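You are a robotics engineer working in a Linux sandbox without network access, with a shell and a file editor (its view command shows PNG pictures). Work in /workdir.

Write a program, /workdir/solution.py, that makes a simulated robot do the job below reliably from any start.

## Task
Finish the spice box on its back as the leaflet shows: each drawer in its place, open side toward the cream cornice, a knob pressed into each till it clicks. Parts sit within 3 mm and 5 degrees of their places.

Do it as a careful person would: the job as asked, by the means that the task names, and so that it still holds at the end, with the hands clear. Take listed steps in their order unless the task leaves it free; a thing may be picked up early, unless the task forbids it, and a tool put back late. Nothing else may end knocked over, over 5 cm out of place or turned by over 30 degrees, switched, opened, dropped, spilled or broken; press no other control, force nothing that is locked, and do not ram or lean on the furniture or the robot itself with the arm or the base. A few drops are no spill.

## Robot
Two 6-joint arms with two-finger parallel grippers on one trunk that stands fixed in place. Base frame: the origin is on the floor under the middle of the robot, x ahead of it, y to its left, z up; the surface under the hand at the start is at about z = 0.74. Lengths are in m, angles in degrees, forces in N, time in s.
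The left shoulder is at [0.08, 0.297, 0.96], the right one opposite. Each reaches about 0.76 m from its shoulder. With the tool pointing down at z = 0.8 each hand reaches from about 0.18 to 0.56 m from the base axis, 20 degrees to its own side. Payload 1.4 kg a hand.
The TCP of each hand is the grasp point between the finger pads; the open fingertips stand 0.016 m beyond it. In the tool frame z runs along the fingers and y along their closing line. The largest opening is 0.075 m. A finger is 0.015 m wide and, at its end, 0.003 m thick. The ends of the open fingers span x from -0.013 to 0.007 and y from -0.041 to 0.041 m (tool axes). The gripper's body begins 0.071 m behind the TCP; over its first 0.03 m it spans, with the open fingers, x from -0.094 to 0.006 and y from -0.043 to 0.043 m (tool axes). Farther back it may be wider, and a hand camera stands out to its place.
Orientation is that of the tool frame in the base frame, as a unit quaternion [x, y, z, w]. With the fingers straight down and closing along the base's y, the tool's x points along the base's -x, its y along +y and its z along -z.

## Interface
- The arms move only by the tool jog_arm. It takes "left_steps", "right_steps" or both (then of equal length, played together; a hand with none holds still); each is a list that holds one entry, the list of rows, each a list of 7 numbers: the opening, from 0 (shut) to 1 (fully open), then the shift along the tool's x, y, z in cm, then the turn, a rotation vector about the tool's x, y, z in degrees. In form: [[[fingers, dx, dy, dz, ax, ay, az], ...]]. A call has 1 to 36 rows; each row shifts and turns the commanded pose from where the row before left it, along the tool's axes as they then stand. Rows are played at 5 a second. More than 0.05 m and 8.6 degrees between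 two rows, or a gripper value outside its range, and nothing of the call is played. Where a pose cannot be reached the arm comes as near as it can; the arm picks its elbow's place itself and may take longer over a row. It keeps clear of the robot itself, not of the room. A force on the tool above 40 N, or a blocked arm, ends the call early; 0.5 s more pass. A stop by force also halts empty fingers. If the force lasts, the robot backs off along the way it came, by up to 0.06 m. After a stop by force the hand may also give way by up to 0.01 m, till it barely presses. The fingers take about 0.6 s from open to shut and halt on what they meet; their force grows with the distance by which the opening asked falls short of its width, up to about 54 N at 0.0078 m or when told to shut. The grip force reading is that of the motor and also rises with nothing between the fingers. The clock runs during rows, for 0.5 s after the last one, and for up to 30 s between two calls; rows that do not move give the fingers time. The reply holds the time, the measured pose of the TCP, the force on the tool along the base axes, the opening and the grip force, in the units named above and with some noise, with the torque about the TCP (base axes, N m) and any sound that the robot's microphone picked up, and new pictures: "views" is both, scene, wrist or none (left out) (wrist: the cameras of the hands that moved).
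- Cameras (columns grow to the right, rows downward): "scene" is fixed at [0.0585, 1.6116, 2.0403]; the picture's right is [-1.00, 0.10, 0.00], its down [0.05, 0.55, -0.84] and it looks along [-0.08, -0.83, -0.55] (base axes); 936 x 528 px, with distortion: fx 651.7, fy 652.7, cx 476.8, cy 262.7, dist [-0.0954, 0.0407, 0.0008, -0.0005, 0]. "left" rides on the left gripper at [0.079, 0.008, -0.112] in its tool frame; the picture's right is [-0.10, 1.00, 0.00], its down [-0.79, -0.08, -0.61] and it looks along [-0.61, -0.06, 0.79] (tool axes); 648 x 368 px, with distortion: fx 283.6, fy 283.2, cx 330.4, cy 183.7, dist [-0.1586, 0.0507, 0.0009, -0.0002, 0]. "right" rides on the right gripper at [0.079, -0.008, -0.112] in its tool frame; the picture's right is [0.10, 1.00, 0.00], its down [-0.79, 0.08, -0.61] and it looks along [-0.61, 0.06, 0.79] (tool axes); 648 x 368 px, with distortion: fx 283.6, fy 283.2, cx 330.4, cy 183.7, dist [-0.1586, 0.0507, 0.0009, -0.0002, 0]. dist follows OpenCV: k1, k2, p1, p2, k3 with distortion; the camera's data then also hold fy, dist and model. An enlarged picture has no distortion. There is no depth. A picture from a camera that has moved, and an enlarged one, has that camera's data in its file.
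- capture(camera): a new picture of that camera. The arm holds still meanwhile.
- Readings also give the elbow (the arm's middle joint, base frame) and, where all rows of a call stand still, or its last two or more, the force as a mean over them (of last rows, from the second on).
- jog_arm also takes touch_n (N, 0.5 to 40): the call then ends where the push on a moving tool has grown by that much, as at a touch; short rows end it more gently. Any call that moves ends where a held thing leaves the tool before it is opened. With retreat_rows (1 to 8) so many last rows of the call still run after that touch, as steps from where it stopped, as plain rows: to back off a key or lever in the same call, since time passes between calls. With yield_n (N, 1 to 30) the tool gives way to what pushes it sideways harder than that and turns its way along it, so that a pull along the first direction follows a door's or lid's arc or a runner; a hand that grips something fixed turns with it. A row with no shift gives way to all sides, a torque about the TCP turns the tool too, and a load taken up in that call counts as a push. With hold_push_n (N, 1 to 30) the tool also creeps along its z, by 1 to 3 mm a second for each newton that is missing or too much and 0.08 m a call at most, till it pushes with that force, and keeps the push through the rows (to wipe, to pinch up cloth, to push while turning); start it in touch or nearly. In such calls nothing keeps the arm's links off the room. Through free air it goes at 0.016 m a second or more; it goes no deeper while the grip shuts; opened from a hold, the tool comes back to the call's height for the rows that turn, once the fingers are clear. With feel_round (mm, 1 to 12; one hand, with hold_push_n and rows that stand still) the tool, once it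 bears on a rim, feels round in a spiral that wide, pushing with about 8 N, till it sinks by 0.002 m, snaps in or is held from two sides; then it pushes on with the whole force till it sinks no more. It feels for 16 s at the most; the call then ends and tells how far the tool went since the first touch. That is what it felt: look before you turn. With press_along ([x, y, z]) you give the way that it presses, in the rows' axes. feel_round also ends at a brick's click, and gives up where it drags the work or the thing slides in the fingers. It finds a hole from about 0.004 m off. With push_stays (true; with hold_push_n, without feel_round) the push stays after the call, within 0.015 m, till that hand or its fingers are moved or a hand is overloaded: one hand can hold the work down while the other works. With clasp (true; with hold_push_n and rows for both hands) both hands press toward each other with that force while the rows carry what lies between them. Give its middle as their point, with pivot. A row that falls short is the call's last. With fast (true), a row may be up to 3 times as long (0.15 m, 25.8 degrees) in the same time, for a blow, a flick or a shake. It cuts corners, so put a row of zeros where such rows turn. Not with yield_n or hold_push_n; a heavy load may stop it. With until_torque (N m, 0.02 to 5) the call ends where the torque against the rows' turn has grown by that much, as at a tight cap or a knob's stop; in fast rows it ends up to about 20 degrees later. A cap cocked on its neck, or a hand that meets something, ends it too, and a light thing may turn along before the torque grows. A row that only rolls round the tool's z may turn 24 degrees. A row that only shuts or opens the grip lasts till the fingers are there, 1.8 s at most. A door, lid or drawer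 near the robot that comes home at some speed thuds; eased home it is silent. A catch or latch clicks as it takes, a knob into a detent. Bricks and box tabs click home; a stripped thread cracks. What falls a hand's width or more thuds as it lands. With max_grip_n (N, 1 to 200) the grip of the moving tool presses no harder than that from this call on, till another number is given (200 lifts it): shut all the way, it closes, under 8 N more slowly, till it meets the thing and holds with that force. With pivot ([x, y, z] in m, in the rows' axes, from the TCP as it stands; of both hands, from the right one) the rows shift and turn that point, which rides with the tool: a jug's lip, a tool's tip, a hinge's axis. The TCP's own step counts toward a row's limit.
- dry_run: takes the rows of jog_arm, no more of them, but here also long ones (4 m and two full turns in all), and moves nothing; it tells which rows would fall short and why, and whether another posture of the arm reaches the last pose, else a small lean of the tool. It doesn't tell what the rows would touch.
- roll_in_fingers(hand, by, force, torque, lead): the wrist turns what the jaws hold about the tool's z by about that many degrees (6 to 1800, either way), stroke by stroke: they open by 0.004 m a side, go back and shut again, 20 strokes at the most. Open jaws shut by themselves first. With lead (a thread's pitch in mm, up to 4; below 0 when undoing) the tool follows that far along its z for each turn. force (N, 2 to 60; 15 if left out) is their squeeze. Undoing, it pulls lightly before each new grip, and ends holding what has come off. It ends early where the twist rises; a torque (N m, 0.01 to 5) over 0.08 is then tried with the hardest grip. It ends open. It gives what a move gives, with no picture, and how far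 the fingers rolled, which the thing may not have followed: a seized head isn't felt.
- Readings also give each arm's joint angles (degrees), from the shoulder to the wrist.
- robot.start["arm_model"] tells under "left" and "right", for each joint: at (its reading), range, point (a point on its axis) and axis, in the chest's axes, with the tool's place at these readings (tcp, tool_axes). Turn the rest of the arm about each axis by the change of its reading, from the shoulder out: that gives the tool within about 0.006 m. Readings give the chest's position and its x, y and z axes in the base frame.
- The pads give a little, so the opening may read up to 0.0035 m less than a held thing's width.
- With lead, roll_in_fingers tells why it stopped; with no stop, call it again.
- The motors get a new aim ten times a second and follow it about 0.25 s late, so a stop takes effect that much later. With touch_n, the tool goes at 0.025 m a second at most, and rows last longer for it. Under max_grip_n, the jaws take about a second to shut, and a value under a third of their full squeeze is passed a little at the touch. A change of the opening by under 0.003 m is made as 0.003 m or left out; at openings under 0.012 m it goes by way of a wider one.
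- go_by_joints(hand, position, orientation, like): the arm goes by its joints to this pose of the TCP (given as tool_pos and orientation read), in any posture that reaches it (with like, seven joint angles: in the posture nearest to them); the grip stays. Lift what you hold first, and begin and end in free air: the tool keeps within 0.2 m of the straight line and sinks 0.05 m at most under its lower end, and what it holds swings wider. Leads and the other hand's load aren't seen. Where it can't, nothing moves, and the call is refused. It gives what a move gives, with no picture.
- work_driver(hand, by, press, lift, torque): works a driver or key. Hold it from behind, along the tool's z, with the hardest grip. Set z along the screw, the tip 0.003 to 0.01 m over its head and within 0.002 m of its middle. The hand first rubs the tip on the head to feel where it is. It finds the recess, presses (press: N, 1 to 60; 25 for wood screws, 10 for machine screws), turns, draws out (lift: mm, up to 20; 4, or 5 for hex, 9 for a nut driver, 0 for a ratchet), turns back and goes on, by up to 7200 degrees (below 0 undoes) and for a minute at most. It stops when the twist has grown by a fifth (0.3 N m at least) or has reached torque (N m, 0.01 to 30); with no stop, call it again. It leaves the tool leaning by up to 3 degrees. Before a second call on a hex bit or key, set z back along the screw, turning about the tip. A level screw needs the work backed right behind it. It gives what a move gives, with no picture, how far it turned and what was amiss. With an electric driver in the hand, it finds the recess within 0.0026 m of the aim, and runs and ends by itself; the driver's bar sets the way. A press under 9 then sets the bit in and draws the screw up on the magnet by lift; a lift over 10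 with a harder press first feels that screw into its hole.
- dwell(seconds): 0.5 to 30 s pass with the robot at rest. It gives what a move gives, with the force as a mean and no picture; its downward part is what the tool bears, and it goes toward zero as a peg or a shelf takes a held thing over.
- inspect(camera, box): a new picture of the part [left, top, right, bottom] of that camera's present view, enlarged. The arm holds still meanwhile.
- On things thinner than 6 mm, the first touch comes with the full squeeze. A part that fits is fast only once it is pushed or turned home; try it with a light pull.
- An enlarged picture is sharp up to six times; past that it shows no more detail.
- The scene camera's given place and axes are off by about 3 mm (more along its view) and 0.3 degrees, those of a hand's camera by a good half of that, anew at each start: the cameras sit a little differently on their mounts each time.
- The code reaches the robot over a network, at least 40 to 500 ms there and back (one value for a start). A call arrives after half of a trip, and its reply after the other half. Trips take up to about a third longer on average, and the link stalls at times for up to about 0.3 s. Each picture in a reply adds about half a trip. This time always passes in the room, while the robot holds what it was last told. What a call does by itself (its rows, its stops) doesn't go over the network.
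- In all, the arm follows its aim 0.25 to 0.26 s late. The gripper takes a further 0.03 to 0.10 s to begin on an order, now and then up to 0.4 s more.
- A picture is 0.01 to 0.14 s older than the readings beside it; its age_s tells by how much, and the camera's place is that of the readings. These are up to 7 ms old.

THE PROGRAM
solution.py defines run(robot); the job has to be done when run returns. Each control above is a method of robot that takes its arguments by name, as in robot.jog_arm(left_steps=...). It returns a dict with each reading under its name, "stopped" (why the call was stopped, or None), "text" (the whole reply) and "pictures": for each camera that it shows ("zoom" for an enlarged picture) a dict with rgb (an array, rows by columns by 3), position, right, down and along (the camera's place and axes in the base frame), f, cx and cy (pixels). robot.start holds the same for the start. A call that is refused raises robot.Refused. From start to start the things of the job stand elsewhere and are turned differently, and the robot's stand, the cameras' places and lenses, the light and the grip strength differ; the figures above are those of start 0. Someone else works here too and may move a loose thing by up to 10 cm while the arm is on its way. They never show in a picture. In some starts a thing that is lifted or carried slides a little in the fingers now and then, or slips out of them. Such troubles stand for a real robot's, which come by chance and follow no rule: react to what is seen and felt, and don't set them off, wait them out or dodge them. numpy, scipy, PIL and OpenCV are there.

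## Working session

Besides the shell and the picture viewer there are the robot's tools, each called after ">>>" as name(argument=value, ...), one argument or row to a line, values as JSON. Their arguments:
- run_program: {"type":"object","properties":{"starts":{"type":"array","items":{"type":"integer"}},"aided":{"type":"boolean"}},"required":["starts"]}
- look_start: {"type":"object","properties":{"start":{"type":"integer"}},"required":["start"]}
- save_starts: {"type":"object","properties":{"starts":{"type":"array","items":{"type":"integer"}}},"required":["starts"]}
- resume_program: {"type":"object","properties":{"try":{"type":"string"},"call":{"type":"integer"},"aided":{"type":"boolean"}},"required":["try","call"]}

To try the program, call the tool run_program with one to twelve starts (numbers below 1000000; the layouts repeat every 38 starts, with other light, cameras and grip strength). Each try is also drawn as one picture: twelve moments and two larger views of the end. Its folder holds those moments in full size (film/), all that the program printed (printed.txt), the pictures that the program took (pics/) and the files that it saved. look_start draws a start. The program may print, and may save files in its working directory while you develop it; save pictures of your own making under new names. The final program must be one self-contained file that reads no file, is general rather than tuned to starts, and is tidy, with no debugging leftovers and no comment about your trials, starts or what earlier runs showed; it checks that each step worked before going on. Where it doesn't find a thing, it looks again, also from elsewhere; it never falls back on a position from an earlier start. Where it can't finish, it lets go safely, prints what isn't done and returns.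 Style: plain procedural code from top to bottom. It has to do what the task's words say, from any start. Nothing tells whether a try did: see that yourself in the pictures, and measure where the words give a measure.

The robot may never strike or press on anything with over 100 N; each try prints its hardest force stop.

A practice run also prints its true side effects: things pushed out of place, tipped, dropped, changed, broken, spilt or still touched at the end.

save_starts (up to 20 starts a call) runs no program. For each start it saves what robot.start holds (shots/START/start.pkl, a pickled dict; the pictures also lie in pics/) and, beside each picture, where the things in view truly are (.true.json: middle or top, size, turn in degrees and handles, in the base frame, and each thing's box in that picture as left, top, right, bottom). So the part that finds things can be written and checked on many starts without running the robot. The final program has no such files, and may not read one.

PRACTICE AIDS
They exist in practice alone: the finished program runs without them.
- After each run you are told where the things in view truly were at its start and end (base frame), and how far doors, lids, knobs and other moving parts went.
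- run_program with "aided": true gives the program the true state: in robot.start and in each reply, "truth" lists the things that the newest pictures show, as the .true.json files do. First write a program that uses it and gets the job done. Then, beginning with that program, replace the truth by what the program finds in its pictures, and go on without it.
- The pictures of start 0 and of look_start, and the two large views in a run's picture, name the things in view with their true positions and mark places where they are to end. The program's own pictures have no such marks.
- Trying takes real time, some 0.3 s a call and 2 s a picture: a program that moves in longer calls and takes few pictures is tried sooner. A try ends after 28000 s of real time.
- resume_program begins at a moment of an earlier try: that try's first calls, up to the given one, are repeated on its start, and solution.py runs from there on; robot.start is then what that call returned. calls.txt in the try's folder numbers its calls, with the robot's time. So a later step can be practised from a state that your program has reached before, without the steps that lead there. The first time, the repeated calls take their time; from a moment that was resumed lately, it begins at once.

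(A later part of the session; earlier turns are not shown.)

```bash
cd /workdir; sed -n 510,770p solution.py; sed -n 783,866p solution.py; sed -n 900,950p solution.py; ls dev; cat b.sh; cat build.py
```

```text
# ---------------------------------------------------------------- pictures and edges

def project(shot, points):
    """Pixels for points of the box's frame."""
    return pixels(shot, carried(inverse(shot.pose), points))


def pixels(lens, local):
    depth = np.maximum(local[..., 2], MM)
    x, y = local[..., 0] / depth, local[..., 1] / depth
    k1, k2, p1, p2 = lens.dist[:4]
    radius = np.minimum(x * x + y * y, 4)
    scale = 1 + k1 * radius + k2 * radius ** 2
    return np.stack([x * scale + 2 * p1 * x * y + p2 * (radius + 2 * x * x),
                     y * scale + p1 * (radius + 2 * y * y) + 2 * p2 * x * y], -1) * lens.focus + lens.centre


def sample(image, spots, smooth=True):
    if spots.size == 0:
        return np.zeros(spots.shape[:-1] + image.shape[2:], image.dtype)
    grid = np.clip(spots, -9, 4000).reshape(-1, spots.shape[-2], 2).astype(np.float32)
    values = cv2.remap(image, grid, None, cv2.INTER_LINEAR if smooth else cv2.INTER_NEAREST,
                       borderMode=cv2.BORDER_REPLICATE)
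    return values.reshape(spots.shape[:-1] + image.shape[2:])


def in_view(shot, spots):
    return sample(shot.free, spots, False) > 0


def unhidden(arm, points, eyes):
    """Which points neither the box nor the robot's beam hides from the eyes."""
    back = inverse(arm.body)
    return ~(crossed(points, eyes, CARCASS - 4 * MM * UP) | crossed(points, eyes, CORNICE)
             | crossed(carried(back, points), carried(back, eyes), grown(BEAM, 12 * MM)))


def visible(shot, points):
    return in_view(shot, project(shot, points)) & unhidden(shot.arm, points, shot.pose[:3, 3])


def develop(arm, picture):
    """A picture with its camera's true pose and a mask of where the hand does not cover it."""
    told = pose(Rotation.from_matrix(np.c_[picture["right"], picture["down"], picture["along"]]).as_matrix(),
                picture["position"] - arm.shoulder - arm.lens_bias)
    seat = inverse(forward(arm.joints) @ arm.mount) @ told
    shot = SimpleNamespace(arm=arm, joints=arm.joints, way=arm.way, seat=seat, rgb=picture["rgb"],
                           pose=camera_at(arm, arm.joints, arm.way) @ seat, zoom=picture["f"] / 284,
                           focus=np.array([picture["f"], picture.get("fy", picture["f"])]),
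                           centre=np.array([picture["cx"], picture["cy"]]), dist=picture.get("dist", np.zeros(5)))
    shot.grain = max(1, shot.zoom / 2)
    shot.tone = cv2.GaussianBlur(np.sqrt(shot.rgb.astype(np.float32) / 255), (0, 0), 0.7 * shot.grain)
    shot.tool = tool_now(arm)
    covered = np.zeros(shot.rgb.shape[:2], np.uint8)
    for part in hand_parts(arm.opening):
        cv2.fillConvexPoly(covered, cv2.convexHull(project(shot, carried(shot.tool, part)).astype(np.int32)), 1)
    shot.free = (cv2.distanceTransform(1 - covered, cv2.DIST_L2, 3) > 4 * shot.zoom).astype(np.uint8)
    cv2.rectangle(shot.free, (0, 0), (covered.shape[1] - 1, covered.shape[0] - 1), 0, 6)
    return shot


def photograph(job, arm, around=None):
    """A picture from a hand, whole or enlarged around some points."""
    if around is None:
        shot = develop(arm, job.robot.capture(camera=arm.name)["pictures"][arm.name])
    else:
        spots = pixels(arm.lens, carried(inverse(camera_at(arm, arm.joints, arm.way)), around))
        size = np.array(arm.lens.rgb.shape[1::-1])
        half = size / 2 * np.clip((np.ptp(spots, axis=0) / size).max(), 1 / 6, 0.7)
        centre = np.clip((spots.min(0) + spots.max(0)) / 2, half, size - half)
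        box = np.r_[centre - half, centre + half].round().astype(int).tolist()
        shot = develop(arm, job.robot.inspect(camera=arm.name, box=box)["pictures"]["zoom"])
    return shot


def rectangle(low, high, z):
    ring = [(low[0], low[1], z), (high[0], low[1], z), (high[0], high[1], z), (low[0], high[1], z)]
    return [(ring[k], ring[(k + 1) % 4]) for k in range(4)]


def circle(centre, radius, count):
    """Points on a level circle, with their directions."""
    angles = np.arange(count) * 2 * np.pi / count
    outward = np.c_[np.cos(angles), np.sin(angles), 0 * angles]
    return np.c_[centre + radius * outward, np.cross(UP, outward)]


def dotted(lines, step):
    """Points along lines, with their directions."""
    dots = []
    for a, b in np.array(lines, float):
        count = max(3, int(length(b - a) / step))
        dots.append(np.c_[a + np.outer((np.arange(count) + 0.8) / (count + 0.6), b - a), [unit(b - a)] * count])
    return np.vstack(dots)


def face_lines():
    lines = rectangle(*CARCASS, 0)
    for x, y in CELLS.values():
        half = np.array([23.4, 23.3 if x > 0 else 32.5])
        lines += rectangle(((x, y) - half) * MM, ((x, y) + half) * MM, 0)
    return lines


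def box_outline(with_board):
    """What gives the box's edges that an eye sees, with or without those of the board on which it lies."""
    sides = [((CARCASS[0, 0], y, 0), (CARCASS[0, 0], y, BOARD)) for y in CARCASS[:, 1]]
    dots = [dotted(face_lines() + sides + rectangle(*CORNICE, CORNICE[1, 2])[1:2], 6 * MM),
            dotted(rectangle(*CARCASS, -75 * MM), 11 * MM)]
    if with_board:
        dots += [dotted(rectangle(*RACK, RACK[1, 2]) + rectangle(*PLANK, -75.6 * MM)
                        + rectangle((-0.09, -0.15), (0.1, 0.15), -75.6 * MM), 11 * MM)]
        dots += [circle((-0.145, 0.05 * k, RACK[1, 2]), 3.8 * MM, 8) for k in range(-3, 4)]
    dots = np.vstack(dots)
    return lambda eye: dots[~crossed(dots[:, :3], eye, CARCASS)]


BOX, BOX_AND_BOARD = box_outline(False), box_outline(True)


def edges_in(shot, frame, outline):
    """An outline's points that a picture shows: in their own frame, as pixels, and the pixels' normals."""
    dots = outline(carried(inverse(frame), shot.pose[:3, 3]))
    placed = carried(frame, np.array([dots[:, :3], dots[:, :3] + 0.1 * MM * dots[:, 3:]]))
    spots, ahead = project(shot, placed)
    shown = visible(shot, placed[0])
    return dots[shown, :3], spots[shown], unit(ahead - spots)[shown, ::-1] * (-1, 1)


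def nearest_edges(shot, spots, normals, reach):
    """How far along each normal a picture's edge lies, in grains, and how strong it is."""
    offsets = np.arange(-reach - 1, reach + 1.01, 0.5)
    across = spots[:, None] + offsets[:, None] * normals[:, None] * shot.grain
    along = (normals[:, ::-1] * (-1, 1))[:, None] * shot.grain
    profile = sum(sample(shot.tone, across + k * along) for k in (-1, 0, 1)) / 3
    slope = length(profile[:, 2:] - profile[:, :-2])
    before, peak, after = slope[:, :-2], slope[:, 1:-1], slope[:, 2:]
    merit = peak * (peak >= before) * (peak > after) * np.exp(-0.5 * (offsets[2:-2] / (0.8 * reach)) ** 2)
    best = np.arange(len(spots)), merit.argmax(1)
    bulge = np.minimum(before[best] - 2 * peak[best] + after[best], -1e-6)
    return offsets[2:-2][best[1]] + np.clip(0.25 * (before[best] - after[best]) / bulge, -0.3, 0.3), merit[best]


def fit(outline, frame, shots, stiffness, reaches):
    """Move a frame till its outline lies on the pictures' edges. Gives the frame, its firmness and the hits."""
    start, firmness, hits = frame, np.zeros((6, 6)), np.zeros(0, bool)
    for reach in reaches:
        slopes, gaps, found = [], [], []
        for shot in shots:
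            points, spots, normals = edges_in(shot, frame, outline)
            if len(points):
                gap, merit = nearest_edges(shot, spots, normals, reach)
                nudged = project(shot, carried(frame, points + 1e-5 * np.eye(3)[:, None]))
                push = ((nudged - spots) * normals).sum(-1).T / 1e-5 / shot.grain
                slopes, gaps, found = slopes + [np.c_[np.cross(points, push), push]], gaps + [gap], found + [merit]
        if not slopes:
            break
        slopes, gaps, found = np.vstack(slopes), np.concatenate(gaps), np.concatenate(found) > 0.01
        step, drift = np.zeros(6), untwist(inverse(start) @ frame)
        for scale in (0.6, 0.4, 0.25, 0.2, 0.2):
            pull = slopes.T * (found / (1 + ((gaps - slopes @ step) / (scale * reach)) ** 2))
            firmness = pull @ slopes
            step = np.linalg.solve(firmness + stiffness, pull @ gaps - stiffness @ drift)
        frame, hits = frame @ twist(step), found & (abs(gaps - slopes @ step) < 0.6)
    return SimpleNamespace(pose=frame, firmness=firmness, hits=hits.sum(), share=hits.sum() / max(len(hits), 1))


def best_slide(shot, frame, outline, reach):
    """The shift in pixels that lays an outline best on a picture's edges, and how well."""
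    _, spots, normals = edges_in(shot, frame, outline)
    if len(spots) < 8:
        return np.zeros(2), 0
    spots, normals = spots[::len(spots) // 200 + 1], normals[::len(spots) // 200 + 1]
    tone = cv2.GaussianBlur(shot.tone, (0, 0), shot.grain)
    slides = lattice((-reach, -reach), (reach, reach), 1.5) * shot.grain
    moved = spots + slides[:, None]
    change = length(sample(tone, moved + normals * shot.grain) - sample(tone, moved - normals * shot.grain))
    merit = (np.minimum(change, 0.08) * in_view(shot, moved)).mean(1)
    return slides[merit.argmax()], merit.max()


# ---------------------------------------------------------------- finding the box and learning the arms' errors

def learn(shot, firmness):
    """Let an arm learn its errors from a picture whose pose is known."""
    weight = np.linalg.inv(np.linalg.inv(firmness + np.eye(6)) + VIEW_SCATTER)
    shot.arm.sights.append((shot.joints, shot.way, shot.pose @ inverse(shot.seat), weight))
    calibrate(shot.arm)


def move_box(job, change):
    """Count all other places from where the box lies since it has been pushed."""
    job.board, job.leaflet = change @ job.board, change @ job.leaflet
    job.hunches = [change @ hunch for hunch in job.hunches]
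    for thing in job.drawers + job.knobs:
        if thing.pose is not None and not over_block(middle(thing), CARCASS):
            thing.pose = change @ thing.pose
    for shot in job.shots:
        shot.pose = change @ shot.pose
    for arm in job.arms:
        arm.root, arm.body = change @ arm.root, change @ arm.body
        arm.sights = [(joints, way, change @ seen, weight) for joints, way, seen, weight in arm.sights]
    map_room(job)


def box_match(shot, outline, doubt):
    blur = 3 * np.sqrt(np.trace(doubt[3:, 3:])) / length(shot.pose[:3, 3]) * shot.focus[0] / shot.grain
    frame = np.eye(4)
    if blur > 5:
        slide = best_slide(shot, frame, outline, min(blur, 36))[0] / shot.focus[0]
        frame = shot.pose @ twist([-slide[1], slide[0], 0, 0, 0, 0]) @ inverse(shot.pose)
    return fit(outline, frame, [shot], np.linalg.inv(doubt) / 4, (5, 4, 3, 2, 2) if blur > 5 else (3, 2, 2))


def anchor(job, shot, outline, least):
    """Correct a picture's pose by the box's edges, where at least so many of their points are found."""
    doubt = camera_doubt(shot.arm, shot.joints, shot.way)
    match = box_match(shot, outline, doubt)
    if job.ready and match.share < 0.75:
        pushed = box_match(shot, outline, doubt + np.diag([0, 0, 2 * DEG, 3 * MM, 3 * MM, 0]) ** 2)
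        match = pushed if pushed.hits > 1.1 * match.hits else match
    if match.hits < least or match.share < 0.5:
        return False
    camera, move = inverse(match.pose) @ shot.pose, untwist(inverse(match.pose)) * (0, 0, 1, 1, 1, 0)
    if job.ready and (length(move[3:]) > 2.5 * MM or abs(move[2]) > 1.5 * DEG):
        move_box(job, twist(move))
    shot.pose = camera
    learn(shot, match.firmness)
    return True


def find_box(shot, outline, cameras):
    """Search a picture for the box's face, from some guesses at its camera's turn. Gives the fit's firmness."""
    step = 2 * MM
    pattern = np.zeros((2, 71, 126), np.float32)
    for a, b in (np.array(face_lines())[..., :2] + (0.07, 0.125)) / step:
        cv2.line(pattern[int(a[1] == b[1])], a[::-1].round().astype(int), b[::-1].round().astype(int), 1)
    pattern = [cv2.GaussianBlur(lines, (0, 0), 1) for lines in pattern]
    plan = np.dstack([*np.meshgrid(np.arange(-0.26, 0.26, step), np.arange(-0.42, 0.42, step), indexing="ij"),
                      np.zeros((260, 420))])
    guesses = []
    for camera in cameras:
        shot.pose = camera
        spots = project(shot, plan)
        view, shown = sample(shot.tone[..., 0].copy(), spots), in_view(shot, spots)
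        merit = sum(cv2.matchTemplate(np.minimum(abs(np.gradient(view, axis=k)), 0.04) * shown, pattern[k],
                                      cv2.TM_CCOEFF) for k in (0, 1))
        row, column = np.unravel_index(merit.argmax(), merit.shape)
        guesses.append((merit.max(), shift(-plan[row + 35, column + 62]) @ shot.pose))
    matches = []
    for _, camera in sorted(guesses, key=lambda guess: -guess[0])[:6]:
        shot.pose = camera
        match = fit(outline, np.eye(4), [shot], np.eye(6) * 1e3, (5, 5, 4, 3, 2, 2))
        matches.append((match.hits, match.share, inverse(match.pose) @ camera, match.firmness))
    hits, share, shot.pose, firmness = max(matches, key=lambda match: match[0])
    return firmness if hits > (150 if outline is BOX else 230) and share > 0.6 else None


def find_trunk(job):
    """Place the robot's base where the arms' errors put it, and then where the pictures show its beam's front."""
        arm.body = body @ shift((slides[merit.argmax()] * (merit.max() > 1.5 * np.median(merit)), 0, 0))
    map_room(job)


def viewpoints(job, arm, targets, near, far, clear=30 * MM, count=3000):
    """Postures from which the hand's camera sees one of some points over the fingers."""
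    draw = job.random.uniform
    targets = np.reshape(targets, (-1, 3))
    targets = targets[job.random.integers(len(targets), size=count)]
    outward = targets - arm.root[:3, 3]
    tools = (turn("z", np.arctan2(outward[:, 1], outward[:, 0]) + draw(-1.7, 1.7, count))
             @ turn("y", np.pi - draw(-0.5, 0.9, count)) @ turn("x", draw(-0.6, 0.6, count)))
    rays = unit(np.c_[draw(-0.3, 0.3, count), draw(-0.45, -0.25, count), np.ones(count)])
    sighted = carried(arm.mount, rays * draw(near, far, (count, 1)))
    tools[:, :3, 3] = targets - (tools[:, :3, :3] @ sighted[..., None])[..., 0]
    joints, room = joints_for(arm, tools)
    able = (room > 5 * DEG) & (abs(joints[:, 0]) < 80 * DEG) & (joints[:, 1] > -35 * DEG)
    joints = joints[able]
    return joints[free_room(job, arm, joints, np.vstack(hand_points(FULL_OPENING) + (arm.load,))) > clear][:400]


def sighted_from(arm, joints, points, far=0.42):
    """For each posture, which points its camera shows well."""
    cameras = camera_at(arm, joints)
    local, eyes = carried(inverse(cameras), points), cameras[:, None, :3, 3]
    return (in_view(arm.lens, pixels(arm.lens, local)) & (abs(local[..., 0]) < 0.85 * local[..., 2])
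            & (length(local) < far) & (unit(eyes - points)[..., 2] > 0.5) & unhidden(arm, points, eyes))


def meet_box(job, arm):
    """Look from several places till the box is found."""
    side = np.sign(arm.shoulder[1])
    for x, y, z, heading, tilt in ((0.34, 0.14, 1.0, -35, 10), (0.4, 0.08, 1.0, -35, 15), (0.28, 0.1, 1.0, -40, 5),
                                   (0.36, 0.04, 1.0, -55, 15), (0.36, 0.25, 1.0, -50, 10), (0.3, 0.0, 1.0, -30, 5)):
        tool = shift(np.array([x, side * y, z]) - arm.shoulder) @ turn("z", side * heading * DEG)
        follow(job, arm, backward(tool @ turn("y", np.pi - tilt * DEG))[0], still=2)
        shot = photograph(job, arm)
        errors = np.array([(0, 0, 0, wrist, 0, roll) for wrist in np.arange(-7.5, 8, 3) for roll in (-3.5, 0, 3.5)])
        firmness = find_box(shot, BOX_AND_BOARD, camera_at(arm, shot.joints + errors * DEG) @ shot.seat)
        if firmness is not None:
            arm.root = shift((shot.pose - camera_at(arm, shot.joints))[:3, 3] * (1, 1, 0)) @ arm.root
            learn(shot, firmness)
            for _ in range(3):
                calibrate(arm)
            job.shots.append(shot)
            return True
    return False


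def study_box(job, arm, count):
    """Look at the box from the postures about which the arm's errors are least known."""
    marks = lattice(*CARCASS * (1, 1, 0), 0.04)
    postures = viewpoints(job, arm, marks * 0.5, 0.19, 0.36, count=6000)
    postures = postures[sighted_from(arm, postures, marks).mean(1) > 0.7]
    for _ in range(min(count, len(postures))):
        doubt = np.trace(camera_doubt(arm, postures)[:, 3:, 3:], axis1=1, axis2=2)
        best = (np.sqrt(doubt) * (1 - 0.05 * abs(postures - arm.joints).max(1))).argmax()
        travel(job, arm, postures[best])
        job.shots.append(photograph(job, arm))
        anchor(job, job.shots[-1], BOX_AND_BOARD, 110)
        postures = np.delete(postures, best, 0)


def survey(job, arm, points, wanted):
    """Take pictures till each point has been shown as often as wanted. Gives what is still wanted."""
    postures = viewpoints(job, arm, points[wanted > 0], 0.24, 0.36) if wanted.max() > 0 else []
    if len(postures) == 0:
        return wanted
    shown, chosen = sighted_from(arm, postures, points), []
    for _ in range(9):
        gain = shown @ np.maximum(wanted, 0) ** 2
        if gain.max() < 0.012 * len(points):
            break
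        chosen.append(postures[gain.argmax()])
        wanted = wanted - shown[gain.argmax()]
        shown[abs(postures - chosen[-1]).max(1) < 15 * DEG] = False
    while chosen:
        travel(job, arm, chosen.pop(length(np.array(chosen) - arm.joints).argmin()))
        job.shots.append(photograph(job, arm))
        anchor(job, job.shots[-1], BOX if job.ready else BOX_AND_BOARD, 110)
    return wanted


# ---------------------------------------------------------------- finding the drawers


def loose(turning, sliding):
    """The stiffness for a pose that is known to so many degrees and millimetres."""
    return np.diag(np.r_[np.broadcast_to(turning, 3) * DEG, np.broadcast_to(sliding, 3) * MM] ** -2.0)


def loose_in(frame, turning, sliding):
    """The same, with the degrees and millimetres given along the axes in which a frame stands."""
    axes = np.kron(np.eye(2), frame[:3, :3])
    return axes.T @ loose(turning, sliding) @ axes


def best_shots(shots, points, count):
    """The pictures that show some points best."""
    merit = [visible(shot, points).mean() ** 2 * shot.zoom ** 0.5 / length(points.mean(0) - shot.pose[:3, 3])
             for shot in shots]
    return [shots[k] for k in np.argsort(merit)[::-1][:count] if merit[k] > 0.5]


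def plan_grid(z, area=AREA):
    x, y = np.meshgrid(*(np.arange(low, high, 2 * MM) for low, high in area.T), indexing="ij")
    return np.dstack([x, y, np.full_like(x, z)]).astype(np.float32)


def plan_view(shot, grid):
    """A picture's pixels for a level grid, and the weight that each deserves."""
    spots, away = project(shot, grid), shot.pose[:3, 3] - grid
    clear = shot.free.copy()
    beam = carried(shot.arm.body, corners(grown(BEAM, 6 * MM)))
    for solid in (corners(CARCASS), corners(CORNICE), corners(FEET), beam):
        if grid[..., 2].min() < 0:
            paint(clear, shot, solid, 0)
    weight = sample(clear, spots, False) * np.clip(away[..., 2] / length(away) ** 2 / 3.5, 0, 1) ** 2
    return spots, weight.astype(np.float32)


def paint(mask, shot, points, value):
    """Fill the picture of a convex solid."""
    local = carried(inverse(shot.pose), np.linspace(points[:, None], points, 9).reshape(-1, 3))
    local = local[local[:, 2] > 0.4 * length(local)]
    if len(local) > 2:
        cv2.fillConvexPoly(mask, cv2.convexHull(np.clip(pixels(shot, local), -3000, 3000).astype(np.int32)), value)


def peaks(merit, count, apart):
    rows, columns = np.nonzero((merit == cv2.dilate(merit, np.ones((apart, apart)))) & (merit > 0))
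    order = np.argsort(-merit[rows, columns])[:count]
    return zip(rows[order], columns[order])


__pycache__
ba0.pkl
ba0.py
ba1.pkl
ba1.py
ba2.pkl
ba2.py
ba3.py
cov.py
dimk.py
dimk2.py
dims.py
e28a.py
e28b.py
e28c.py
e28d.py
e29.py
e29b.py
e30.py
e31.py
e32.py
e33.py
e34.py
e35.py
ed.py
elb.py
err0.pkl
err0.py
err1.py
err2.py
err3.py
fin.py
fing0.py
fuzz.py
g0.py
grip0.py
hid.py
jumps.py
kin.py
kin0.py
last.py
lint.py
log.txt
ov.sh
pegs.py
pegs2.py
pegs3.py
plan.py
prs.py
prs2.py
rnd.py
sd0.py
sd1.py
sd2.py
sd3.py
sd4.py
sd5.py
sd6.py
show.py
skew.py
steps.py
steps2.py
t0.py
t1.py
t2.py
t3.py
t4.py
t5.py
tb3.py
tb4.py
tbeam.py
tbeam2.py
tbody.py
tbody2.py
te.py
tfar.py
tflat.py
th.py
th2.py
th3.py
th4.py
th5.py
thole.py
thole2.py
thole3.py
thole4.py
tk1.py
tn2.py
tnone.py
tonbox.py
tplan.py
tr1.py
tr2.py
trk.py
trl.py
tside.py
ttr.py
v1.py
v2.py
v3.py
vis0.py
vs.py
where.py
wt0.py
wt1.py
wt2.py
cd /workdir; python3 build.py p2_vision p3_things p4_plan p5_work ${1:-t_run}
import sys,re
parts=sys.argv[1:]; final='final' in parts
src=''.join(open(f'/workdir/src/{p}.py').read() for p in ['p1_base']+([] if final else ['dbg'])+[p for p in parts if p!='final'])
if final: src=''.join(l for l in src.splitlines(True) if not l.rstrip().endswith('#dbg'))
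open('/workdir/solution.py','w').write(src); compile(src,'solution.py','exec'); print(len(src.splitlines()),'lines')
```

```bash
cd /workdir; ls shots | tr '\n' ' '; python3 - <<'E'
import glob,json,collections
for d in sorted(glob.glob('shots/*'),key=lambda s:int(s.split('/')[1])):
    seen={}
    for f in glob.glob(d+'/pics/*.true.json'):
        t=json.load(open(f))
        t=t if isinstance(t,list) else t.get('things',t)
        for th in t:
            if 'knob' in th['name']:
                m=th.get('middle'); seen[tuple(m)]=th
    print(d,[(m) for m in seen if abs(m[2]-0.758)>0.002], len(seen))
E
cat src/t_run.py; cat src/dbg.py; grep -n "dbg" src/p*.py | wc -l
```

```text
0 1 10 11 118 12 13 14 15 16 17 18 19 190012 190013 19010 19011 1908 1909 2 20 21 22 23 24 25 3 3800 380004 380005 38002 38003 3801 396 397 398 4 5 6 7 760006 760007 8 9 950014 950015 

def run(robot):
    robot = Counted(robot)
    job = get_ready(robot)
    dump(job, 'ready')
    for drawer in job.drawers:
        ok = place(job, drawer)
        dump(job, drawer.name)
        log('RESULT', drawer.name, ok)
        if not ok: break
    park(job, job.active)
    dump(job, 'drawers')
    print(DBG.calls, DBG.t)
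import pickle, os, time
np.set_printoptions(precision=2, suppress=True, linewidth=200)
DBG = SimpleNamespace(file=None, n=0, calls=0, truth={}, shots=[], t=0, trails=[], verbose=False)
def log(*a):
    if DBG.file is None: DBG.file = open('log.txt', 'w')
    print(f'[{DBG.calls}]', *a, file=DBG.file, flush=True)
def trace(job, arm, reply):
    DBG.t = reply['time']
    tail = [l for l in reply['text'].split('\n') if not l.startswith(('time', 'left_', 'right_', 'chest', 'left joints allow', 'right joints allow', 'stops so far'))]
    if reply['stopped'] or any(tail): log('   !', arm.name, reply['stopped'], ' | '.join(tail)[:400])
class Counted:
    def __init__(s, r): s.r = r; s.Refused = r.Refused; s.start = r.start
    def __getattr__(s, k):
        def f(**a):
            DBG.calls += 1
            out = getattr(s.r, k)(**a)
            if out.get('truth'): DBG.truth = out['truth']
            return out
        return f
def keep(job, shot):
    d = {k: v for k, v in vars(shot).items() if k not in ('arm', 'tone')}
    d.update(hand=shot.arm.name, truth=DBG.truth, call=DBG.calls, opening=shot.arm.opening)
    d['rgb'] = cv2.imencode('.png', d['rgb'])[1]; d['free'] = cv2.imencode('.png', d['free'])[1]
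    shot.id = DBG.calls
    os.makedirs('s', exist_ok=True); pickle.dump(d, open(f's/{DBG.calls:04d}.pkl', 'wb'))
class Pk(pickle.Pickler):
    def persistent_id(s, o):
        for n in ('NARROW', 'WIDE', 'KNOB'):
            if o is globals().get(n): return n
        if isinstance(o, Counted): return 'robot'
        if isinstance(o, np.ndarray) and o.ndim == 3 and o.dtype == np.float32 and o.size > 500000: return 'tone'
class Un(pickle.Unpickler):
    def persistent_load(s, n): return globals().get(n) if n.isupper() else None
def dump(job, name):
    shots = job.shots
    if name != 'ready': job.shots = []
    with open(name + '.pkl', 'wb') as f: Pk(f).dump((job, DBG.calls))
    pickle.dump(DBG.trails, open('trails.pkl', 'wb'))
    job.shots = shots; log('DUMP', name)
def undump(path):
    job, DBG.calls = Un(open(path, 'rb')).load()
    for s in job.shots: s.tone = cv2.GaussianBlur(np.sqrt(s.rgb.astype(np.float32) / 255), (0, 0), 0.7 * s.grain)
    return job
39Traceback (most recent call last):
  File "<stdin>", line 9, in <module>
TypeError: 'NoneType' object is not iterable
```

```bash
cd /workdir; sed -n 1308,1545p solution.py; sed -n 1714,1902p solution.py; sed -n 250,320p solution.py
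```

```text
# ---------------------------------------------------------------- choosing an arm, a grasp and a way

def pointing(heading, tilt, side=0.0):
    """A tool that points down, leaning by a tilt toward a heading; all in degrees."""
    return turn("z", np.multiply(heading, DEG)) @ turn("y", np.pi - np.multiply(tilt, DEG)) @ turn("x", side * DEG)


def is_upright(frame):
    return bool(frame[2, 2] > 0.7)


def drawer_grasps(drawer):
    """Grasps on the front plate, or on the foot of a drawer that has fallen on its front.

    A grasp has the tool's pose in the thing's frame, the width held, the opening before it and a cost.
    """
    grasps, ends = [], [np.eye(4)] + [UPSIDE_DOWN] * bool(drawer.pose[2, 2] < -0.7)
    tilts = (-52, -40, -28, -14, 0, 12, 24, 36, 48, 60)
    tilts += () if is_upright(drawer.pose) else (-120, -105, -90, -75, 75, 90, 105, 120)
    for end, heading, tilt in itertools.product(ends, (0, 90, 180, 270), tilts):
        on_walls = heading % 180 == 0
        width, depth = 2 * drawer.shape.plate[1, int(on_walls)], (10 if on_walls else 7) * MM
        cost = 0.15 * (width > 50 * MM) + 0.25 * (min(abs(tilt), 60) / 50) ** 2 + 0.15 * (tilt < -20)
        if on_walls or end is ends[0]:
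            grasps.append(SimpleNamespace(pose=end @ shift(-depth * UP) @ pointing(heading, tilt) @ shift(-PAD),
                                          width=width, opening=min(width + 14 * MM, FULL_OPENING),
                                          square=end is ends[0], cost=cost))
    return grasps


def square_grasps(frame):
    """Grasps on a lying knob's head that are square to its axis. Only those can put it into a hole."""
    level, grasps = inverse(frame) @ levelled(frame), []
    for heading, tilt, roll, high in itertools.product((0, 180), range(-36, 52, 6), (0, -14, 14), (0, 2.5 * MM)):
        tool = turn("z", roll * DEG) @ level @ pointing(heading, tilt) @ shift(-PAD - high * UP)
        grasps += [SimpleNamespace(pose=tool, width=21 * MM, opening=opening * MM, square=True,
                                   cost=0.1 * (roll != 0) + 0.15 * (high > 0) + 0.15 * (opening < 30))
                   for opening in (34, 27)]
    return grasps


def rough_grasps(job, frame):
    """Grasps from any side that serve to lay a knob down somewhere else: drawn by lot, then around the easiest."""
    level = inverse(frame) @ levelled(frame)
    limits = np.array([(-180, -42, -34, -4, -2.5, -1), (540, 62, 34, 4, 2.5, 5)])
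    draws, grasps = job.random.uniform(*limits, (16000, 6)), []
    for spread in (1.5, 1, 0.7, 0.5, 0):
        heading, tilt, side, aside, lopsided, high = draws.T
        across = abs(np.sin(heading * DEG))
        tools = (level @ shift(np.outer(across, (7 * MM, 0, 0))) @ pointing(heading, tilt, side)
                 @ shift(np.c_[aside, lopsided, -high] * MM - PAD))
        costs = (0.4 + 0.2 * across + (side / 36) ** 2 + np.maximum(high, 0) ** 2 * (1 + across) / 30
                 + (aside / 7) ** 2 + (lopsided / 5) ** 2 + np.maximum(high + abs(aside) - 5, 0) ** 2 / 6)
        openings, trouble = (27 + 5 * np.round(3 * across)) * MM, np.empty(len(draws))
        for opening in np.unique(openings):
            trouble[openings == opening] = np.minimum(*(hardship(job, arm, frame @ tools[openings == opening], opening)
                                                        for arm in job.arms))
        order = np.argsort(costs + trouble)
        grasps += [SimpleNamespace(pose=tools[k], width=21 * MM, opening=openings[k], square=False, cost=costs[k])
                   for k in order[:20 if grasps else 1500]]
        steps = job.random.normal(0, spread * np.array([4, 3, 3, 1, 0.7, 0.7]), (25, 60, 6))
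        draws = np.clip(draws[order[:60]] + steps, *limits).reshape(-1, 6)
    return grasps


def strain(job, arm, tools, opening, lift):
    """What it costs to work at each pose and to lift from it; infinite where that cannot be done."""
    joints, slack = joints_for(arm, tools)
    able = np.nonzero((slack > 2.5 * DEG) & (abs(joints[:, 0]) < 85 * DEG) & (joints[:, 1] > -45 * DEG))[0]
    tips, rest = hand_points(opening)
    able = able[headroom(job.heights[0], tools[able], tips) > 0]
    able = able[headroom(job.heights[2], tools[able], rest) > MM]
    joints, slack, places = joints[able], slack[able], tools[able]
    room = beam_room(arm, joints, np.vstack([tips, rest]))
    for height in {min(lift, 22 * MM), lift}:
        above = raised(arm, places, height, tips)
        postures, spare = joints_for(arm, above)
        slack, near = np.minimum(slack, spare + 2 * DEG), room < 60 * MM
        room[near] = np.minimum(beam_room(arm, postures[near], np.vstack([tips, rest])), room[near])
        room[near] *= headroom(job.heights[2], above[near], rest) > MM
    cost = np.full(len(tools), np.inf)
    cost[able] = (0.3 * np.clip(1 - slack / (15 * DEG), 0, 1) ** 2
                  + 1.4 * (headroom(job.heights[2], places, tips) < 0.3 * MM)
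                  + 1.4 * (headroom(job.heights[6], places, rest) < 2 * MM)
                  + 0.2 * (headroom(job.heights[6], places, tips) < 0)
                  + 0.3 * np.clip(1 - headroom(job.heights[12], places, rest) / (12 * MM), 0, 1)
                  + 0.8 * np.clip(1 - room / (22 * MM), 0, 1)
                  + np.interp(joints[:, 2] / DEG, (28, 42, 65), (1.6, 0.14, 0))
                  + 0.05 * (joints[:, 4] ** 2 + 0.3 * joints[:, 5] ** 2))
    cost[able[(slack < 2.5 * DEG) | (room < 5 * MM)]] = np.inf
    return cost


def hardship(job, arm, tools, opening):
    """The strain of taking something at each pose, or, beyond all strains, by how much that cannot be done."""
    cost, slack = strain(job, arm, tools, opening, 40 * MM), joints_for(arm, tools)[1]
    close = np.isinf(cost) & (slack > -5 * DEG)
    room = headroom(job.heights[2], tools[close], np.vstack(hand_points(opening)))
    cost[close] = 15 + np.maximum(3 - slack[close] / DEG, 0) + np.maximum(2 - room / MM, 0)
    return cost


def strains(job, holds, frames, lift):
    """The strain of each hold (an arm and a grasp) on a thing at each of its poses."""
    table = np.empty((len(holds), len(frames)))
    for arm, opening in itertools.product(job.arms, {grasp.opening for _, grasp in holds}):
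        rows = [k for k, hold in enumerate(holds) if hold[0] is arm and hold[1].opening == opening]
        if rows:
            tools = frames @ np.array([holds[k][1].pose for k in rows])[:, None]
            table[rows] = strain(job, arm, tools.reshape(-1, 4, 4), opening, lift).reshape(len(rows), -1)
    return table


def cell_pose(drawer):
    return shift(np.r_[CELLS[drawer.name], 0] * MM)


def goals_for(job, thing):
    """The poses at which the hand lets go of a thing for good, what each costs, and the drawer that it is about."""
    if thing.shape is not KNOB:
        return shift(np.array([16, 20, 25, 30])[:, None] * MM * UP) @ cell_pose(thing), [0, 0.05, 0.3, 0.6], [thing] * 4
    spins = shift(KNOB_SEAT * UP) @ turn("z", np.arange(0, 360, 12) * DEG)
    bare = [drawer for drawer in job.drawers if drawer.done and drawer.knob is None for _ in spins]
    return (np.array([shift(drawer.pose[:3, 3]) @ spins[k % len(spins)] for k, drawer in enumerate(bare)]),
            [0.25 * (drawer.shape is WIDE) for drawer in bare], bare)


def resting_places(job, shape, frame):
    """Poses on free spots of the board at which to set down a thing that now has a pose, and what each costs."""
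    spots = carried(job.board, lattice((-0.15, -0.36, BOARD), (0.1, 0.36, BOARD), 0.028))
    radius = 28 * MM if shape is KNOB else length(shape.plate[1]) + 2 * MM if is_upright(frame) else 48 * MM
    disc = np.vstack([circle(np.zeros(3), r, 20)[:, :3] for r in np.arange(radius, 0, -10 * MM)])
    spots = spots[headroom(job.heights[6], shift(spots), disc) > -MM]
    costs = 0.15 * (headroom(job.heights[12], shift(spots), disc * 1.3) < -MM)
    for hunch in job.hunches[:6]:
        costs += 2 * (length((spots - hunch[:3, 3])[:, :2]) < radius + 25 * MM)
    order = np.argsort(7 * costs + job.random.uniform(0, 0.9, len(spots)) + 2 * abs(spots[:, 1]))[:45]
    spots, headings = np.repeat(spots[order], 15, 0), np.tile(np.arange(15) * 24 * DEG, len(order))
    if shape is KNOB:
        return lying_knob(job, spots, headings), np.repeat(costs[order], 15)
    seats, axis = [shift(-DRAWER_FOOT)], abs(frame[2, :2]).argmax()
    ups = [] if is_upright(frame) else [np.sign(frame[2, axis]) * np.eye(3)[axis]] if frame[2, 2] > -0.7 else \
        [(1, 0, 0), (-1, 0, 0)]
    for up in ups:
        level = twist(np.r_[np.cross(up, UP) * np.pi / 2, 0, 0, 0]) @ shift(-shape.middle)
        seats.append(shift(-carried(level, shape.solids[0])[:, 2].min() * UP) @ level)
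    frames = np.concatenate([shift(spots) @ turn("z", headings) @ seat for seat in seats])
    return frames, np.tile(np.repeat(costs[order], 15), len(seats))


def plan_move(job, thing):
    """The first move of the cheapest way to a thing's place: at once, or set down and grasped anew on the way.

    A drawer whose open side is in doubt is set down with the likeliest side toward the robot, to be looked at.
    """
    if thing.shape is KNOB and abs(thing.pose[2, 2]) > 0.85:
        return None
    map_room(job, without=thing)
    if thing.shape is KNOB:
        thing.pose = thing.pose @ turn("z", np.arctan2(thing.pose[2, 1], thing.pose[2, 0]))
        grasps = square_grasps(thing.pose) + rough_grasps(job, thing.pose)
        if not 0.1 < thing.pose[2, 2] < 0.4:
            grasps += square_grasps(lying_knob(job, np.zeros(3), 0))
    else:
        grasps = drawer_grasps(thing)
    holds = list(itertools.product(job.arms, grasps))
    own = np.array([1 + grasp.cost for _, grasp in holds])
    goals, goal_costs, drawers = goals_for(job, thing)
    taking = strains(job, holds, thing.pose[None], 40 * MM)[:, 0]
    for arm, tool in thing.failed:
        misses = untwist(inverse(tool) @ thing.pose @ np.array([grasp.pose for _, grasp in holds]))
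        taking += 0.6 * np.array([a is arm for a, _ in holds]) * (length(misses[:, :3]) < 20 * DEG)
    kept = np.nonzero(np.isfinite(taking) | [grasp.square for _, grasp in holds])[0]
    holds, own, taking = [holds[k] for k in kept], own[kept], taking[kept]
    giving = np.full((len(holds), len(goals)), np.inf)
    able = [k for k, (_, grasp) in enumerate(holds) if grasp.square
            and (thing.shape is not KNOB or grasp.pose[2, 2] < -0.1)]
    giving[able] = strains(job, [holds[k] for k in able], goals, (35 if thing.shape is KNOB else 72) * MM) + goal_costs
    if thing.shape is KNOB:
        eyes = np.array([(grasp.pose @ arm.mount)[:3, 3] for arm, grasp in holds])
        peg_hidden = np.interp(np.arccos(unit(eyes)[:, 2]) / DEG, (15, 17, 44, 46), (2.5, 0.7, 0.7, 0))
        giving += (peg_hidden + np.clip(1 - eyes[:, 2] / (28 * MM), 0, 3) ** 2 / 8)[:, None]
    best = (own + taking + giving.min(1)).argmin()
    cost, end = (own + taking + giving.min(1))[best], giving[best].argmin()
    unsure = thing.shape is not KNOB and not side_known(thing)
    move = SimpleNamespace(hold=holds[best], target=goals[end], drawer=drawers[end], cost=np.inf if unsure else cost)
    if move.cost > 2.3:
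        useful = np.union1d(*(np.argsort(costs)[:min(np.isfinite(costs).sum(), 70)]
                              for costs in (own + taking, own + giving.min(1))))
        useful = useful if thing.shape is KNOB else np.arange(len(holds))
        places, place_costs = resting_places(job, thing.shape, thing.pose)
        resting = strains(job, [holds[k] for k in useful], places, 50 * MM) + place_costs
        onward = giving.min(1)[useful]
        for _ in range(2):
            remaining = (resting + (own[useful] + onward)[:, None]).min(0, initial=np.inf)
            onward = np.minimum(onward, (resting + remaining).min(1, initial=np.inf))
        ways = resting + (2 * places[:, 0, 0] + 2 if unsure else remaining) + (own + taking)[useful, None]
        if ways.min(initial=np.inf) < move.cost:
            best, end = np.unravel_index(ways.argmin(), ways.shape)
            move = SimpleNamespace(hold=holds[useful[best]], target=places[end], drawer=None, cost=ways.min())
    map_room(job)
    return move if np.isfinite(move.cost) else None


def any_way(job, count):
    """Tools that lean by up to 60 degrees and are turned any way."""
    heading, lean, spin = job.random.uniform(0, (2 * np.pi, 1.1, 2 * np.pi), (count, 3)).T
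    return turn("z", heading) @ turn("y", np.pi - lean ** 0.5) @ turn("z", spin)


def plan_nudge(job, thing):
    """An arm and the poses between which its shut fingers push a thing to where it is easier to grasp."""
    centre, tools, options = middle(thing), any_way(job, 2500), []
    skin = carried(thing.pose, thing.shape.skin) - centre
    floor = centre[2] + skin[:, 2].min()
    height = 0.6 * (centre[2] - floor) + 7 * MM * (thing.shape is KNOB and thing.pose[2, 2] < -0.85)
    ways = circle(np.zeros(3), 1, 16)[:, :3]
    backs = centre * (1, 1, 0) + (floor + height) * UP + ways * ((skin @ ways.T).min(0)[:, None] - 9 * MM)
    starts = [[strain(job, arm, shift(back) @ tools @ shift(-FINGERTIP), 0, 30 * MM) for arm in job.arms]
              for back in backs]
    map_room(job, without=thing)
    for way, back, costs in zip(ways, backs, starts):
        path = centre + np.outer((15, 30, 45), way * MM)
        now, then = carried(inverse(job.board), np.array([centre, path[-1]]))[:, :2]
        inward = abs(then) < np.maximum(abs(now), (0.18 if now[0] < 0 else 0.12, 0.38)) + 2 * MM
        if not inward.all() or headroom(job.heights[2], shift(path), skin * (0.5, 0.5, 1)).min() < -4 * MM:
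            continue
        ease = sum(np.isfinite(strain(job, arm, shift(path[-1]) @ tools[:800] @ shift(-PAD), opening, 30 * MM)).sum()
                   * share for arm in job.arms for opening, share in ((0, 0.2), (34 * MM, 1)))
        for arm, cost in zip(job.arms, costs):
            able = np.argsort(cost)[:min(np.isfinite(cost).sum(), 150)]
            poses = shift(back + np.outer((0, 25, 50), way * MM))[:, None] @ tools[able] @ shift(-FINGERTIP)
            cost = cost[able] + sum(strain(job, arm, later, 0, 30 * MM) for later in poses[1:])
            cost += 0.5 * abs(tools[able, :3, 1] @ way) - np.log(1 + ease) + job.random.uniform(0, 0.4)
            options += [(cost.min(), arm, poses[::2, cost.argmin()])] if np.isfinite(cost).any() else []
    map_room(job)
    return min(options, key=lambda option: option[0])[1:] if options else None

# ---------------------------------------------------------------- taking and setting down

def over(job, arm, tool, least, room=12 * MM):
    """A posture above a pose, high enough for the hand and its load to travel to."""
    tips, rest = moving_parts(arm)
    joints, slack = joints_for(arm, raised(arm, tool, least + np.arange(0, 90, 8) * MM, tips))
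    joints = joints[:max(np.cumprod(slack > 0.5 * DEG).sum(), 1)]
    return joints[np.minimum(free_room(job, arm, joints, np.vstack([tips, rest])), room).argmax()]


def glide(job, arm, goal, pace=0.25, push=None):
    """Move the tool along a straight line."""
    start = tool_now(arm)
    motion = untwist(inverse(start) @ goal)
    shares = np.linspace(0, 1, int(length(motion[3:]) / (20 * MM)) + 2)[1:]
    return follow(job, arm, joints_for(arm, start @ twist(shares[:, None] * motion))[0], pace, push)


def rise(job, arm, least):
    """Lift the hand into free air, out from beneath the beam first."""
    start = tool_now(arm)
    above, top = raised(arm, start, 22 * MM, moving_parts(arm)[0]), tool_at(arm, over(job, arm, start, least))
    if length((above - start)[:2, 3]) > 2 * MM:
        glide(job, arm, above)
    glide(job, arm, top)


def set_fingers(job, arm, opening):
    play(job, arm, arm.joints, grip=opening / FULL_OPENING, still=3)


def gripping(arm, grasp):
    return -5 * MM < arm.opening - grasp.width < (3 * MM if grasp.square else 13 * MM)


def take(job, arm, thing, grasp):
    """Pick a thing up. Gives the hold: the thing, the grasp and the thing's seat in the tool's frame; or None."""
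    arm.grip, planned = 1.0, thing.pose
    posture = over(job, arm, planned @ grasp.pose, 35 * MM)
    hidden = unhidden(arm, carried(planned, thing.shape.skin), camera_at(arm, posture)[:3, 3]).mean() < 0.7
    for aside in (hidden, True)[:1 + (thing.shape is KNOB)]:
        thing.pose = planned
        map_room(job)
        if not (aside and face(job, thing, [arm])):
            travel(job, arm, posture)
        shot = see_again(job, arm, thing)
        if shot is not None:
            break
    else:
        return None
    if thing.shape is KNOB:
        thing.pose = spun_like(thing.pose, planned)
    else:
        known, whole = side_known(thing), photograph(job, arm)
        judge_sides(job, thing, [shot])
        watch(job, [whole])
        if known and not side_known(thing) or any(other.missed for other in job.drawers if other is not thing):
            return None
    change = untwist(inverse(planned) @ thing.pose)
    moved, tool = max(length(change[3:]) / (5 * MM), length(change[:3]) / (8 * DEG)), thing.pose @ grasp.pose
    map_room(job, without=thing)
    before, now = strain(job, arm, np.array([planned @ grasp.pose, tool]), grasp.opening, 40 * MM)
    map_room(job)
    if moved > 2.5 or moved > 1 and now > before + 0.7:
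        return None
    set_fingers(job, arm, grasp.opening)
    if aside:
        travel(job, arm, over(job, arm, tool, 35 * MM))
    above = raised(arm, tool, 22 * MM, hand_points(grasp.opening)[0])
    arrived = (glide(job, arm, above) and settle(job, arm, above, PAD, 2 * MM, 2 * DEG, tries=4) < 4
               and glide(job, arm, shift(MM * UP) @ tool, 0.15)
               and settle(job, arm, tool, PAD, MM, 1.5 * DEG, tries=6) < 3)
    if arrived:
        set_fingers(job, arm, 0)
    if not arrived or not gripping(arm, grasp):
        thing.failed.append((arm, tool))
        set_fingers(job, arm, grasp.opening)
        rise(job, arm, 35 * MM)
        return None
    seat = inverse(tool_now(arm)) @ thing.pose
    if grasp.square or thing.shape is not KNOB:
        seat = twist(untwist(seat @ grasp.pose) * (0, 1, 0, 1, 0, 1)) @ inverse(grasp.pose)
    arm.halted, arm.load, thing.pose = middle(thing), carried(seat, thing.shape.skin), None
    map_room(job)
    rise(job, arm, 35 * MM)
    return SimpleNamespace(thing=thing, grasp=grasp, seat=seat)


def spun_like(frame, other):
    """A knob's frame, spun about its axis to agree with another frame."""
    relative = inverse(frame) @ other
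    return frame @ turn("z", np.arctan2(relative[1, 0] - relative[0, 1], relative[0, 0] + relative[1, 1]))


def let_go(job, arm, opening):
    set_fingers(job, arm, opening)
    arm.load = np.zeros((0, 3))


def see_held(job, arm, hold, also=()):
    """Measure anew how a thing sits in the fingers. Gives the picture, or None where that does not tell."""
    shape = hold.thing.shape
    points = carried(tool_now(arm) @ hold.seat, np.vstack(shape.solids))
    shot = photograph(job, arm, np.vstack([bounds(points, 6 * MM), *also]))
    matches = []
    for pivot in (0, 8, -8, 18, -18, 32, -32):
        start = shot.tool @ shift(PAD) @ turn("y", pivot * DEG) @ shift(-PAD) @ hold.seat
        match = fit_near(shape, start, shot, False)
        askew = untwist(inverse(shot.tool) @ match.pose @ inverse(hold.seat))
        oddness = 2 * length(askew[[0, 2]]) * (shape is not KNOB) + 0.4 * abs(askew[1])
        matches.append((worth(match) * (1 - oddness), match))
        if pivot == 0 and match.share > 0.68 and abs(askew[1]) < 4 * DEG:
            break
    _, match = max(matches, key=lambda match: match[0])
    if match.share < 0.45 or match.hits < 20:
        return None
    seat = inverse(shot.tool) @ match.pose
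    hold.seat = spun_like(seat, hold.seat) if shape is KNOB else seat
    arm.load = carried(hold.seat, shape.skin)
    return shot


def set_down(job, arm, hold, target):
    """Stand or lay a held thing on the board. Where it meets something on the way, that spot is shunned."""
    thing, grasp = hold.thing, hold.grasp
    travel(job, arm, over(job, arm, target @ inverse(hold.seat), 25 * MM))
    if gripping(arm, grasp) and (grasp.square or thing.shape is not KNOB):
        see_held(job, arm, hold)
    if not gripping(arm, grasp):
        return False
    tool, centre = target @ inverse(hold.seat), hold.seat[:3, 3]
    tool = shift((BOARD - carried(tool, arm.load)[:, 2].min()) * UP) @ tool
    glide(job, arm, shift(5 * MM * UP) @ tool)
    for tries in (0, 3):
        settle(job, arm, shift(4 * MM * UP) @ tool, centre, 2.5 * MM, 1.5 * DEG, tries=tries)
        if carried(tool_now(arm), centre)[2] - carried(tool, centre)[2] > (13 - tries) * MM:
            job.hunches.insert(0, lying_knob(job, carried(target, thing.shape.middle), 0))
            return False
    dip(job, arm, centre, carried(tool, centre)[2] - MM)
    if not gripping(arm, grasp):
        return False
    place = carried(tool_now(arm) @ hold.seat, thing.shape.middle) - carried(target, thing.shape.middle)
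    thing.pose = shift(place * (1, 1, 0)) @ target
    let_go(job, arm, grasp.opening)
    map_room(job)
    rise(job, arm, 35 * MM)
    set_fingers(job, arm, FULL_OPENING)
    see_again(job, arm, thing, 20 * MM)
    return True


def put_away(job, arm, hold):
    """Empty the hand after a mishap: set down what it still holds, or note where it lost it."""
    for _ in range(3):
        rise(job, arm, 25 * MM)
        places, costs = resting_places(job, hold.thing.shape, tool_now(arm) @ hold.seat)
        if arm.opening < 4 * MM or len(places) == 0:
            break
        hold.grasp = SimpleNamespace(**{**vars(hold.grasp), "width": arm.opening})
        tools = places @ inverse(hold.seat)
        costs += np.minimum(strain(job, arm, tools, hold.grasp.opening, 40 * MM),
                            10 - 10 * np.minimum(joints_for(arm, tools)[1], 0.1))
        if set_down(job, arm, hold, places[costs.argmin()]):
            return
    let_go(job, arm, FULL_OPENING)
    hold.thing.last_seen = arm.halted
    rise(job, arm, 70 * MM)


def nudge(job, thing):
    """Push a thing that no grasp can take. Tells whether a way to do so was found."""
    push = plan_nudge(job, thing)
    if push is None:
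        return False
    arm, (start, end) = push
    use(job, arm)
    set_fingers(job, arm, 0)
    travel(job, arm, over(job, arm, start, 25 * MM))
    glide(job, arm, shift(2 * MM * UP) @ start)
    if settle(job, arm, start, FINGERTIP, 2 * MM, 3 * DEG, tries=4) < 2:
        glide(job, arm, end, 0.15)
        thing.pose = shift(0.8 * (end - start)[:3, 3]) @ thing.pose
    rise(job, arm, 35 * MM)
    set_fingers(job, arm, FULL_OPENING)
    map_room(job)
    look_closer(job, thing, 25 * MM)
    return True




def map_cells(points):
    return (np.clip((points[..., 0] + 0.7) / (2 * MM) + 0.5, 0, 599).astype(np.int32),
            np.clip((points[..., 1] + 0.9) / (2 * MM) + 0.5, 0, 899).astype(np.int32))


def raise_map(heights, points, top=None):
    """Raise the map to a solid's top all over its footprint."""
    patch = np.zeros(heights.shape, np.uint8)
    cv2.fillConvexPoly(patch, cv2.convexHull(np.column_stack(map_cells(points)[::-1])), 1)
    np.maximum(heights, points[:, 2].max() if top is None else top, out=heights, where=patch > 0)


def map_room(job, without=None):
    """Map the height of all that a hand could meet, grown sideways by 0, 2, 6 and 12 mm."""
    heights = np.full((600, 900), TABLE, np.float32)
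    body = np.array([grown(BEAM, -25 * MM), [(-0.2, -0.07, 0), (0.05, 0.07, 2)], [(0, 0.24, 0), (0.12, 0.36, 1.0)],
                     [(0, -0.36, 0), (0.12, -0.24, 1.0)]])
    box = CARCASS, CORNICE, CREST, FEET
    for frame, blocks in ((np.eye(4), box), (job.board, (PLANK, RACK)), (job.arms[0].body, body)):
        for block in blocks:
            raise_map(heights, carried(frame, corners(block)))
    x, y = np.meshgrid(np.arange(600) * 2 * MM - 0.7, np.arange(900) * 2 * MM - 0.9, indexing="ij")
    x, y, _ = carried(inverse(job.leaflet), np.dstack([x, y, 0 * x])).transpose(2, 0, 1)
    sheet = (abs(y) < (0.22 if job.surveyed else 0.35)) & (x < 0.25)
    np.maximum(heights, TABLE + np.minimum(2 * (x + 5 * MM), 0.275), out=heights, where=sheet)
    if not job.surveyed:
        raise_map(heights, np.c_[corners(AREA), np.zeros(4)])
    for thing in job.drawers + job.knobs:
        if thing is not without and thing.pose is not None:
            for part in thing.shape.solids:
                raise_map(heights, carried(thing.pose, part))
    job.heights = {margin: cv2.dilate(heights, cv2.getStructuringElement(cv2.MORPH_ELLIPSE, (margin + 1,) * 2))
                   for margin in (0, 2, 6, 12)}


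def beside_beam(arm, joints):
    """The tool's poses in the robot's base frame: the true ones, and those by which the robot guards itself."""
    return np.array([inverse(arm.body) @ tool_at(arm, joints), shift(arm.shoulder) @ forward(joints)])


def beam_room(arm, joints, points):
    """For each posture, how far some points of the hand stay from the beam of the robot's stand."""
    frames, room = beside_beam(arm, joints).astype(np.float32), np.full(len(joints), 0.1)
    near = np.nonzero((frames[1, :, 0, 3] < 0.42) & (frames[1, :, 2, 3] < 0.97))[0]
    for part in np.array_split(near, len(near) // 1500 + 1):
        placed = carried(frames[:, part], points.astype(np.float32))
        room[part] = length(placed - np.clip(placed, *BEAM.astype(np.float32))).min((0, 2))
    return room


def raised(arm, tools, height, tips):
    """Poses some height above others, and so far out from the beam that the fingertips can pass it."""
    placed = carried(beside_beam(arm, joints_for(arm, tools)[0]), tips)
    beneath = (placed[..., 2] < BEAM[1, 2]) & (abs(placed[..., 1]) < BEAM[1, 1] + 15 * MM)
    out = np.clip(beneath * (BEAM[1, 0] + 10 * MM - placed[..., 0]), 0, 25 * MM).max((0, -1))
    return shift(np.multiply.outer(height, UP) + np.multiply.outer(out, arm.body[:3, 0])) @ tools


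def headroom(heights, frames, points):
    """For each frame, how far the lowest of its points stands over the map."""
    out = np.empty(len(frames))
    for k in range(0, len(frames), 4000):
        placed = carried(frames[k:k + 4000].astype(np.float32), points.astype(np.float32))
        out[k:k + 4000] = (placed[..., 2] - heights[map_cells(placed)]).min(-1)
    return out


# ---------------------------------------------------------------- moving an arm
```

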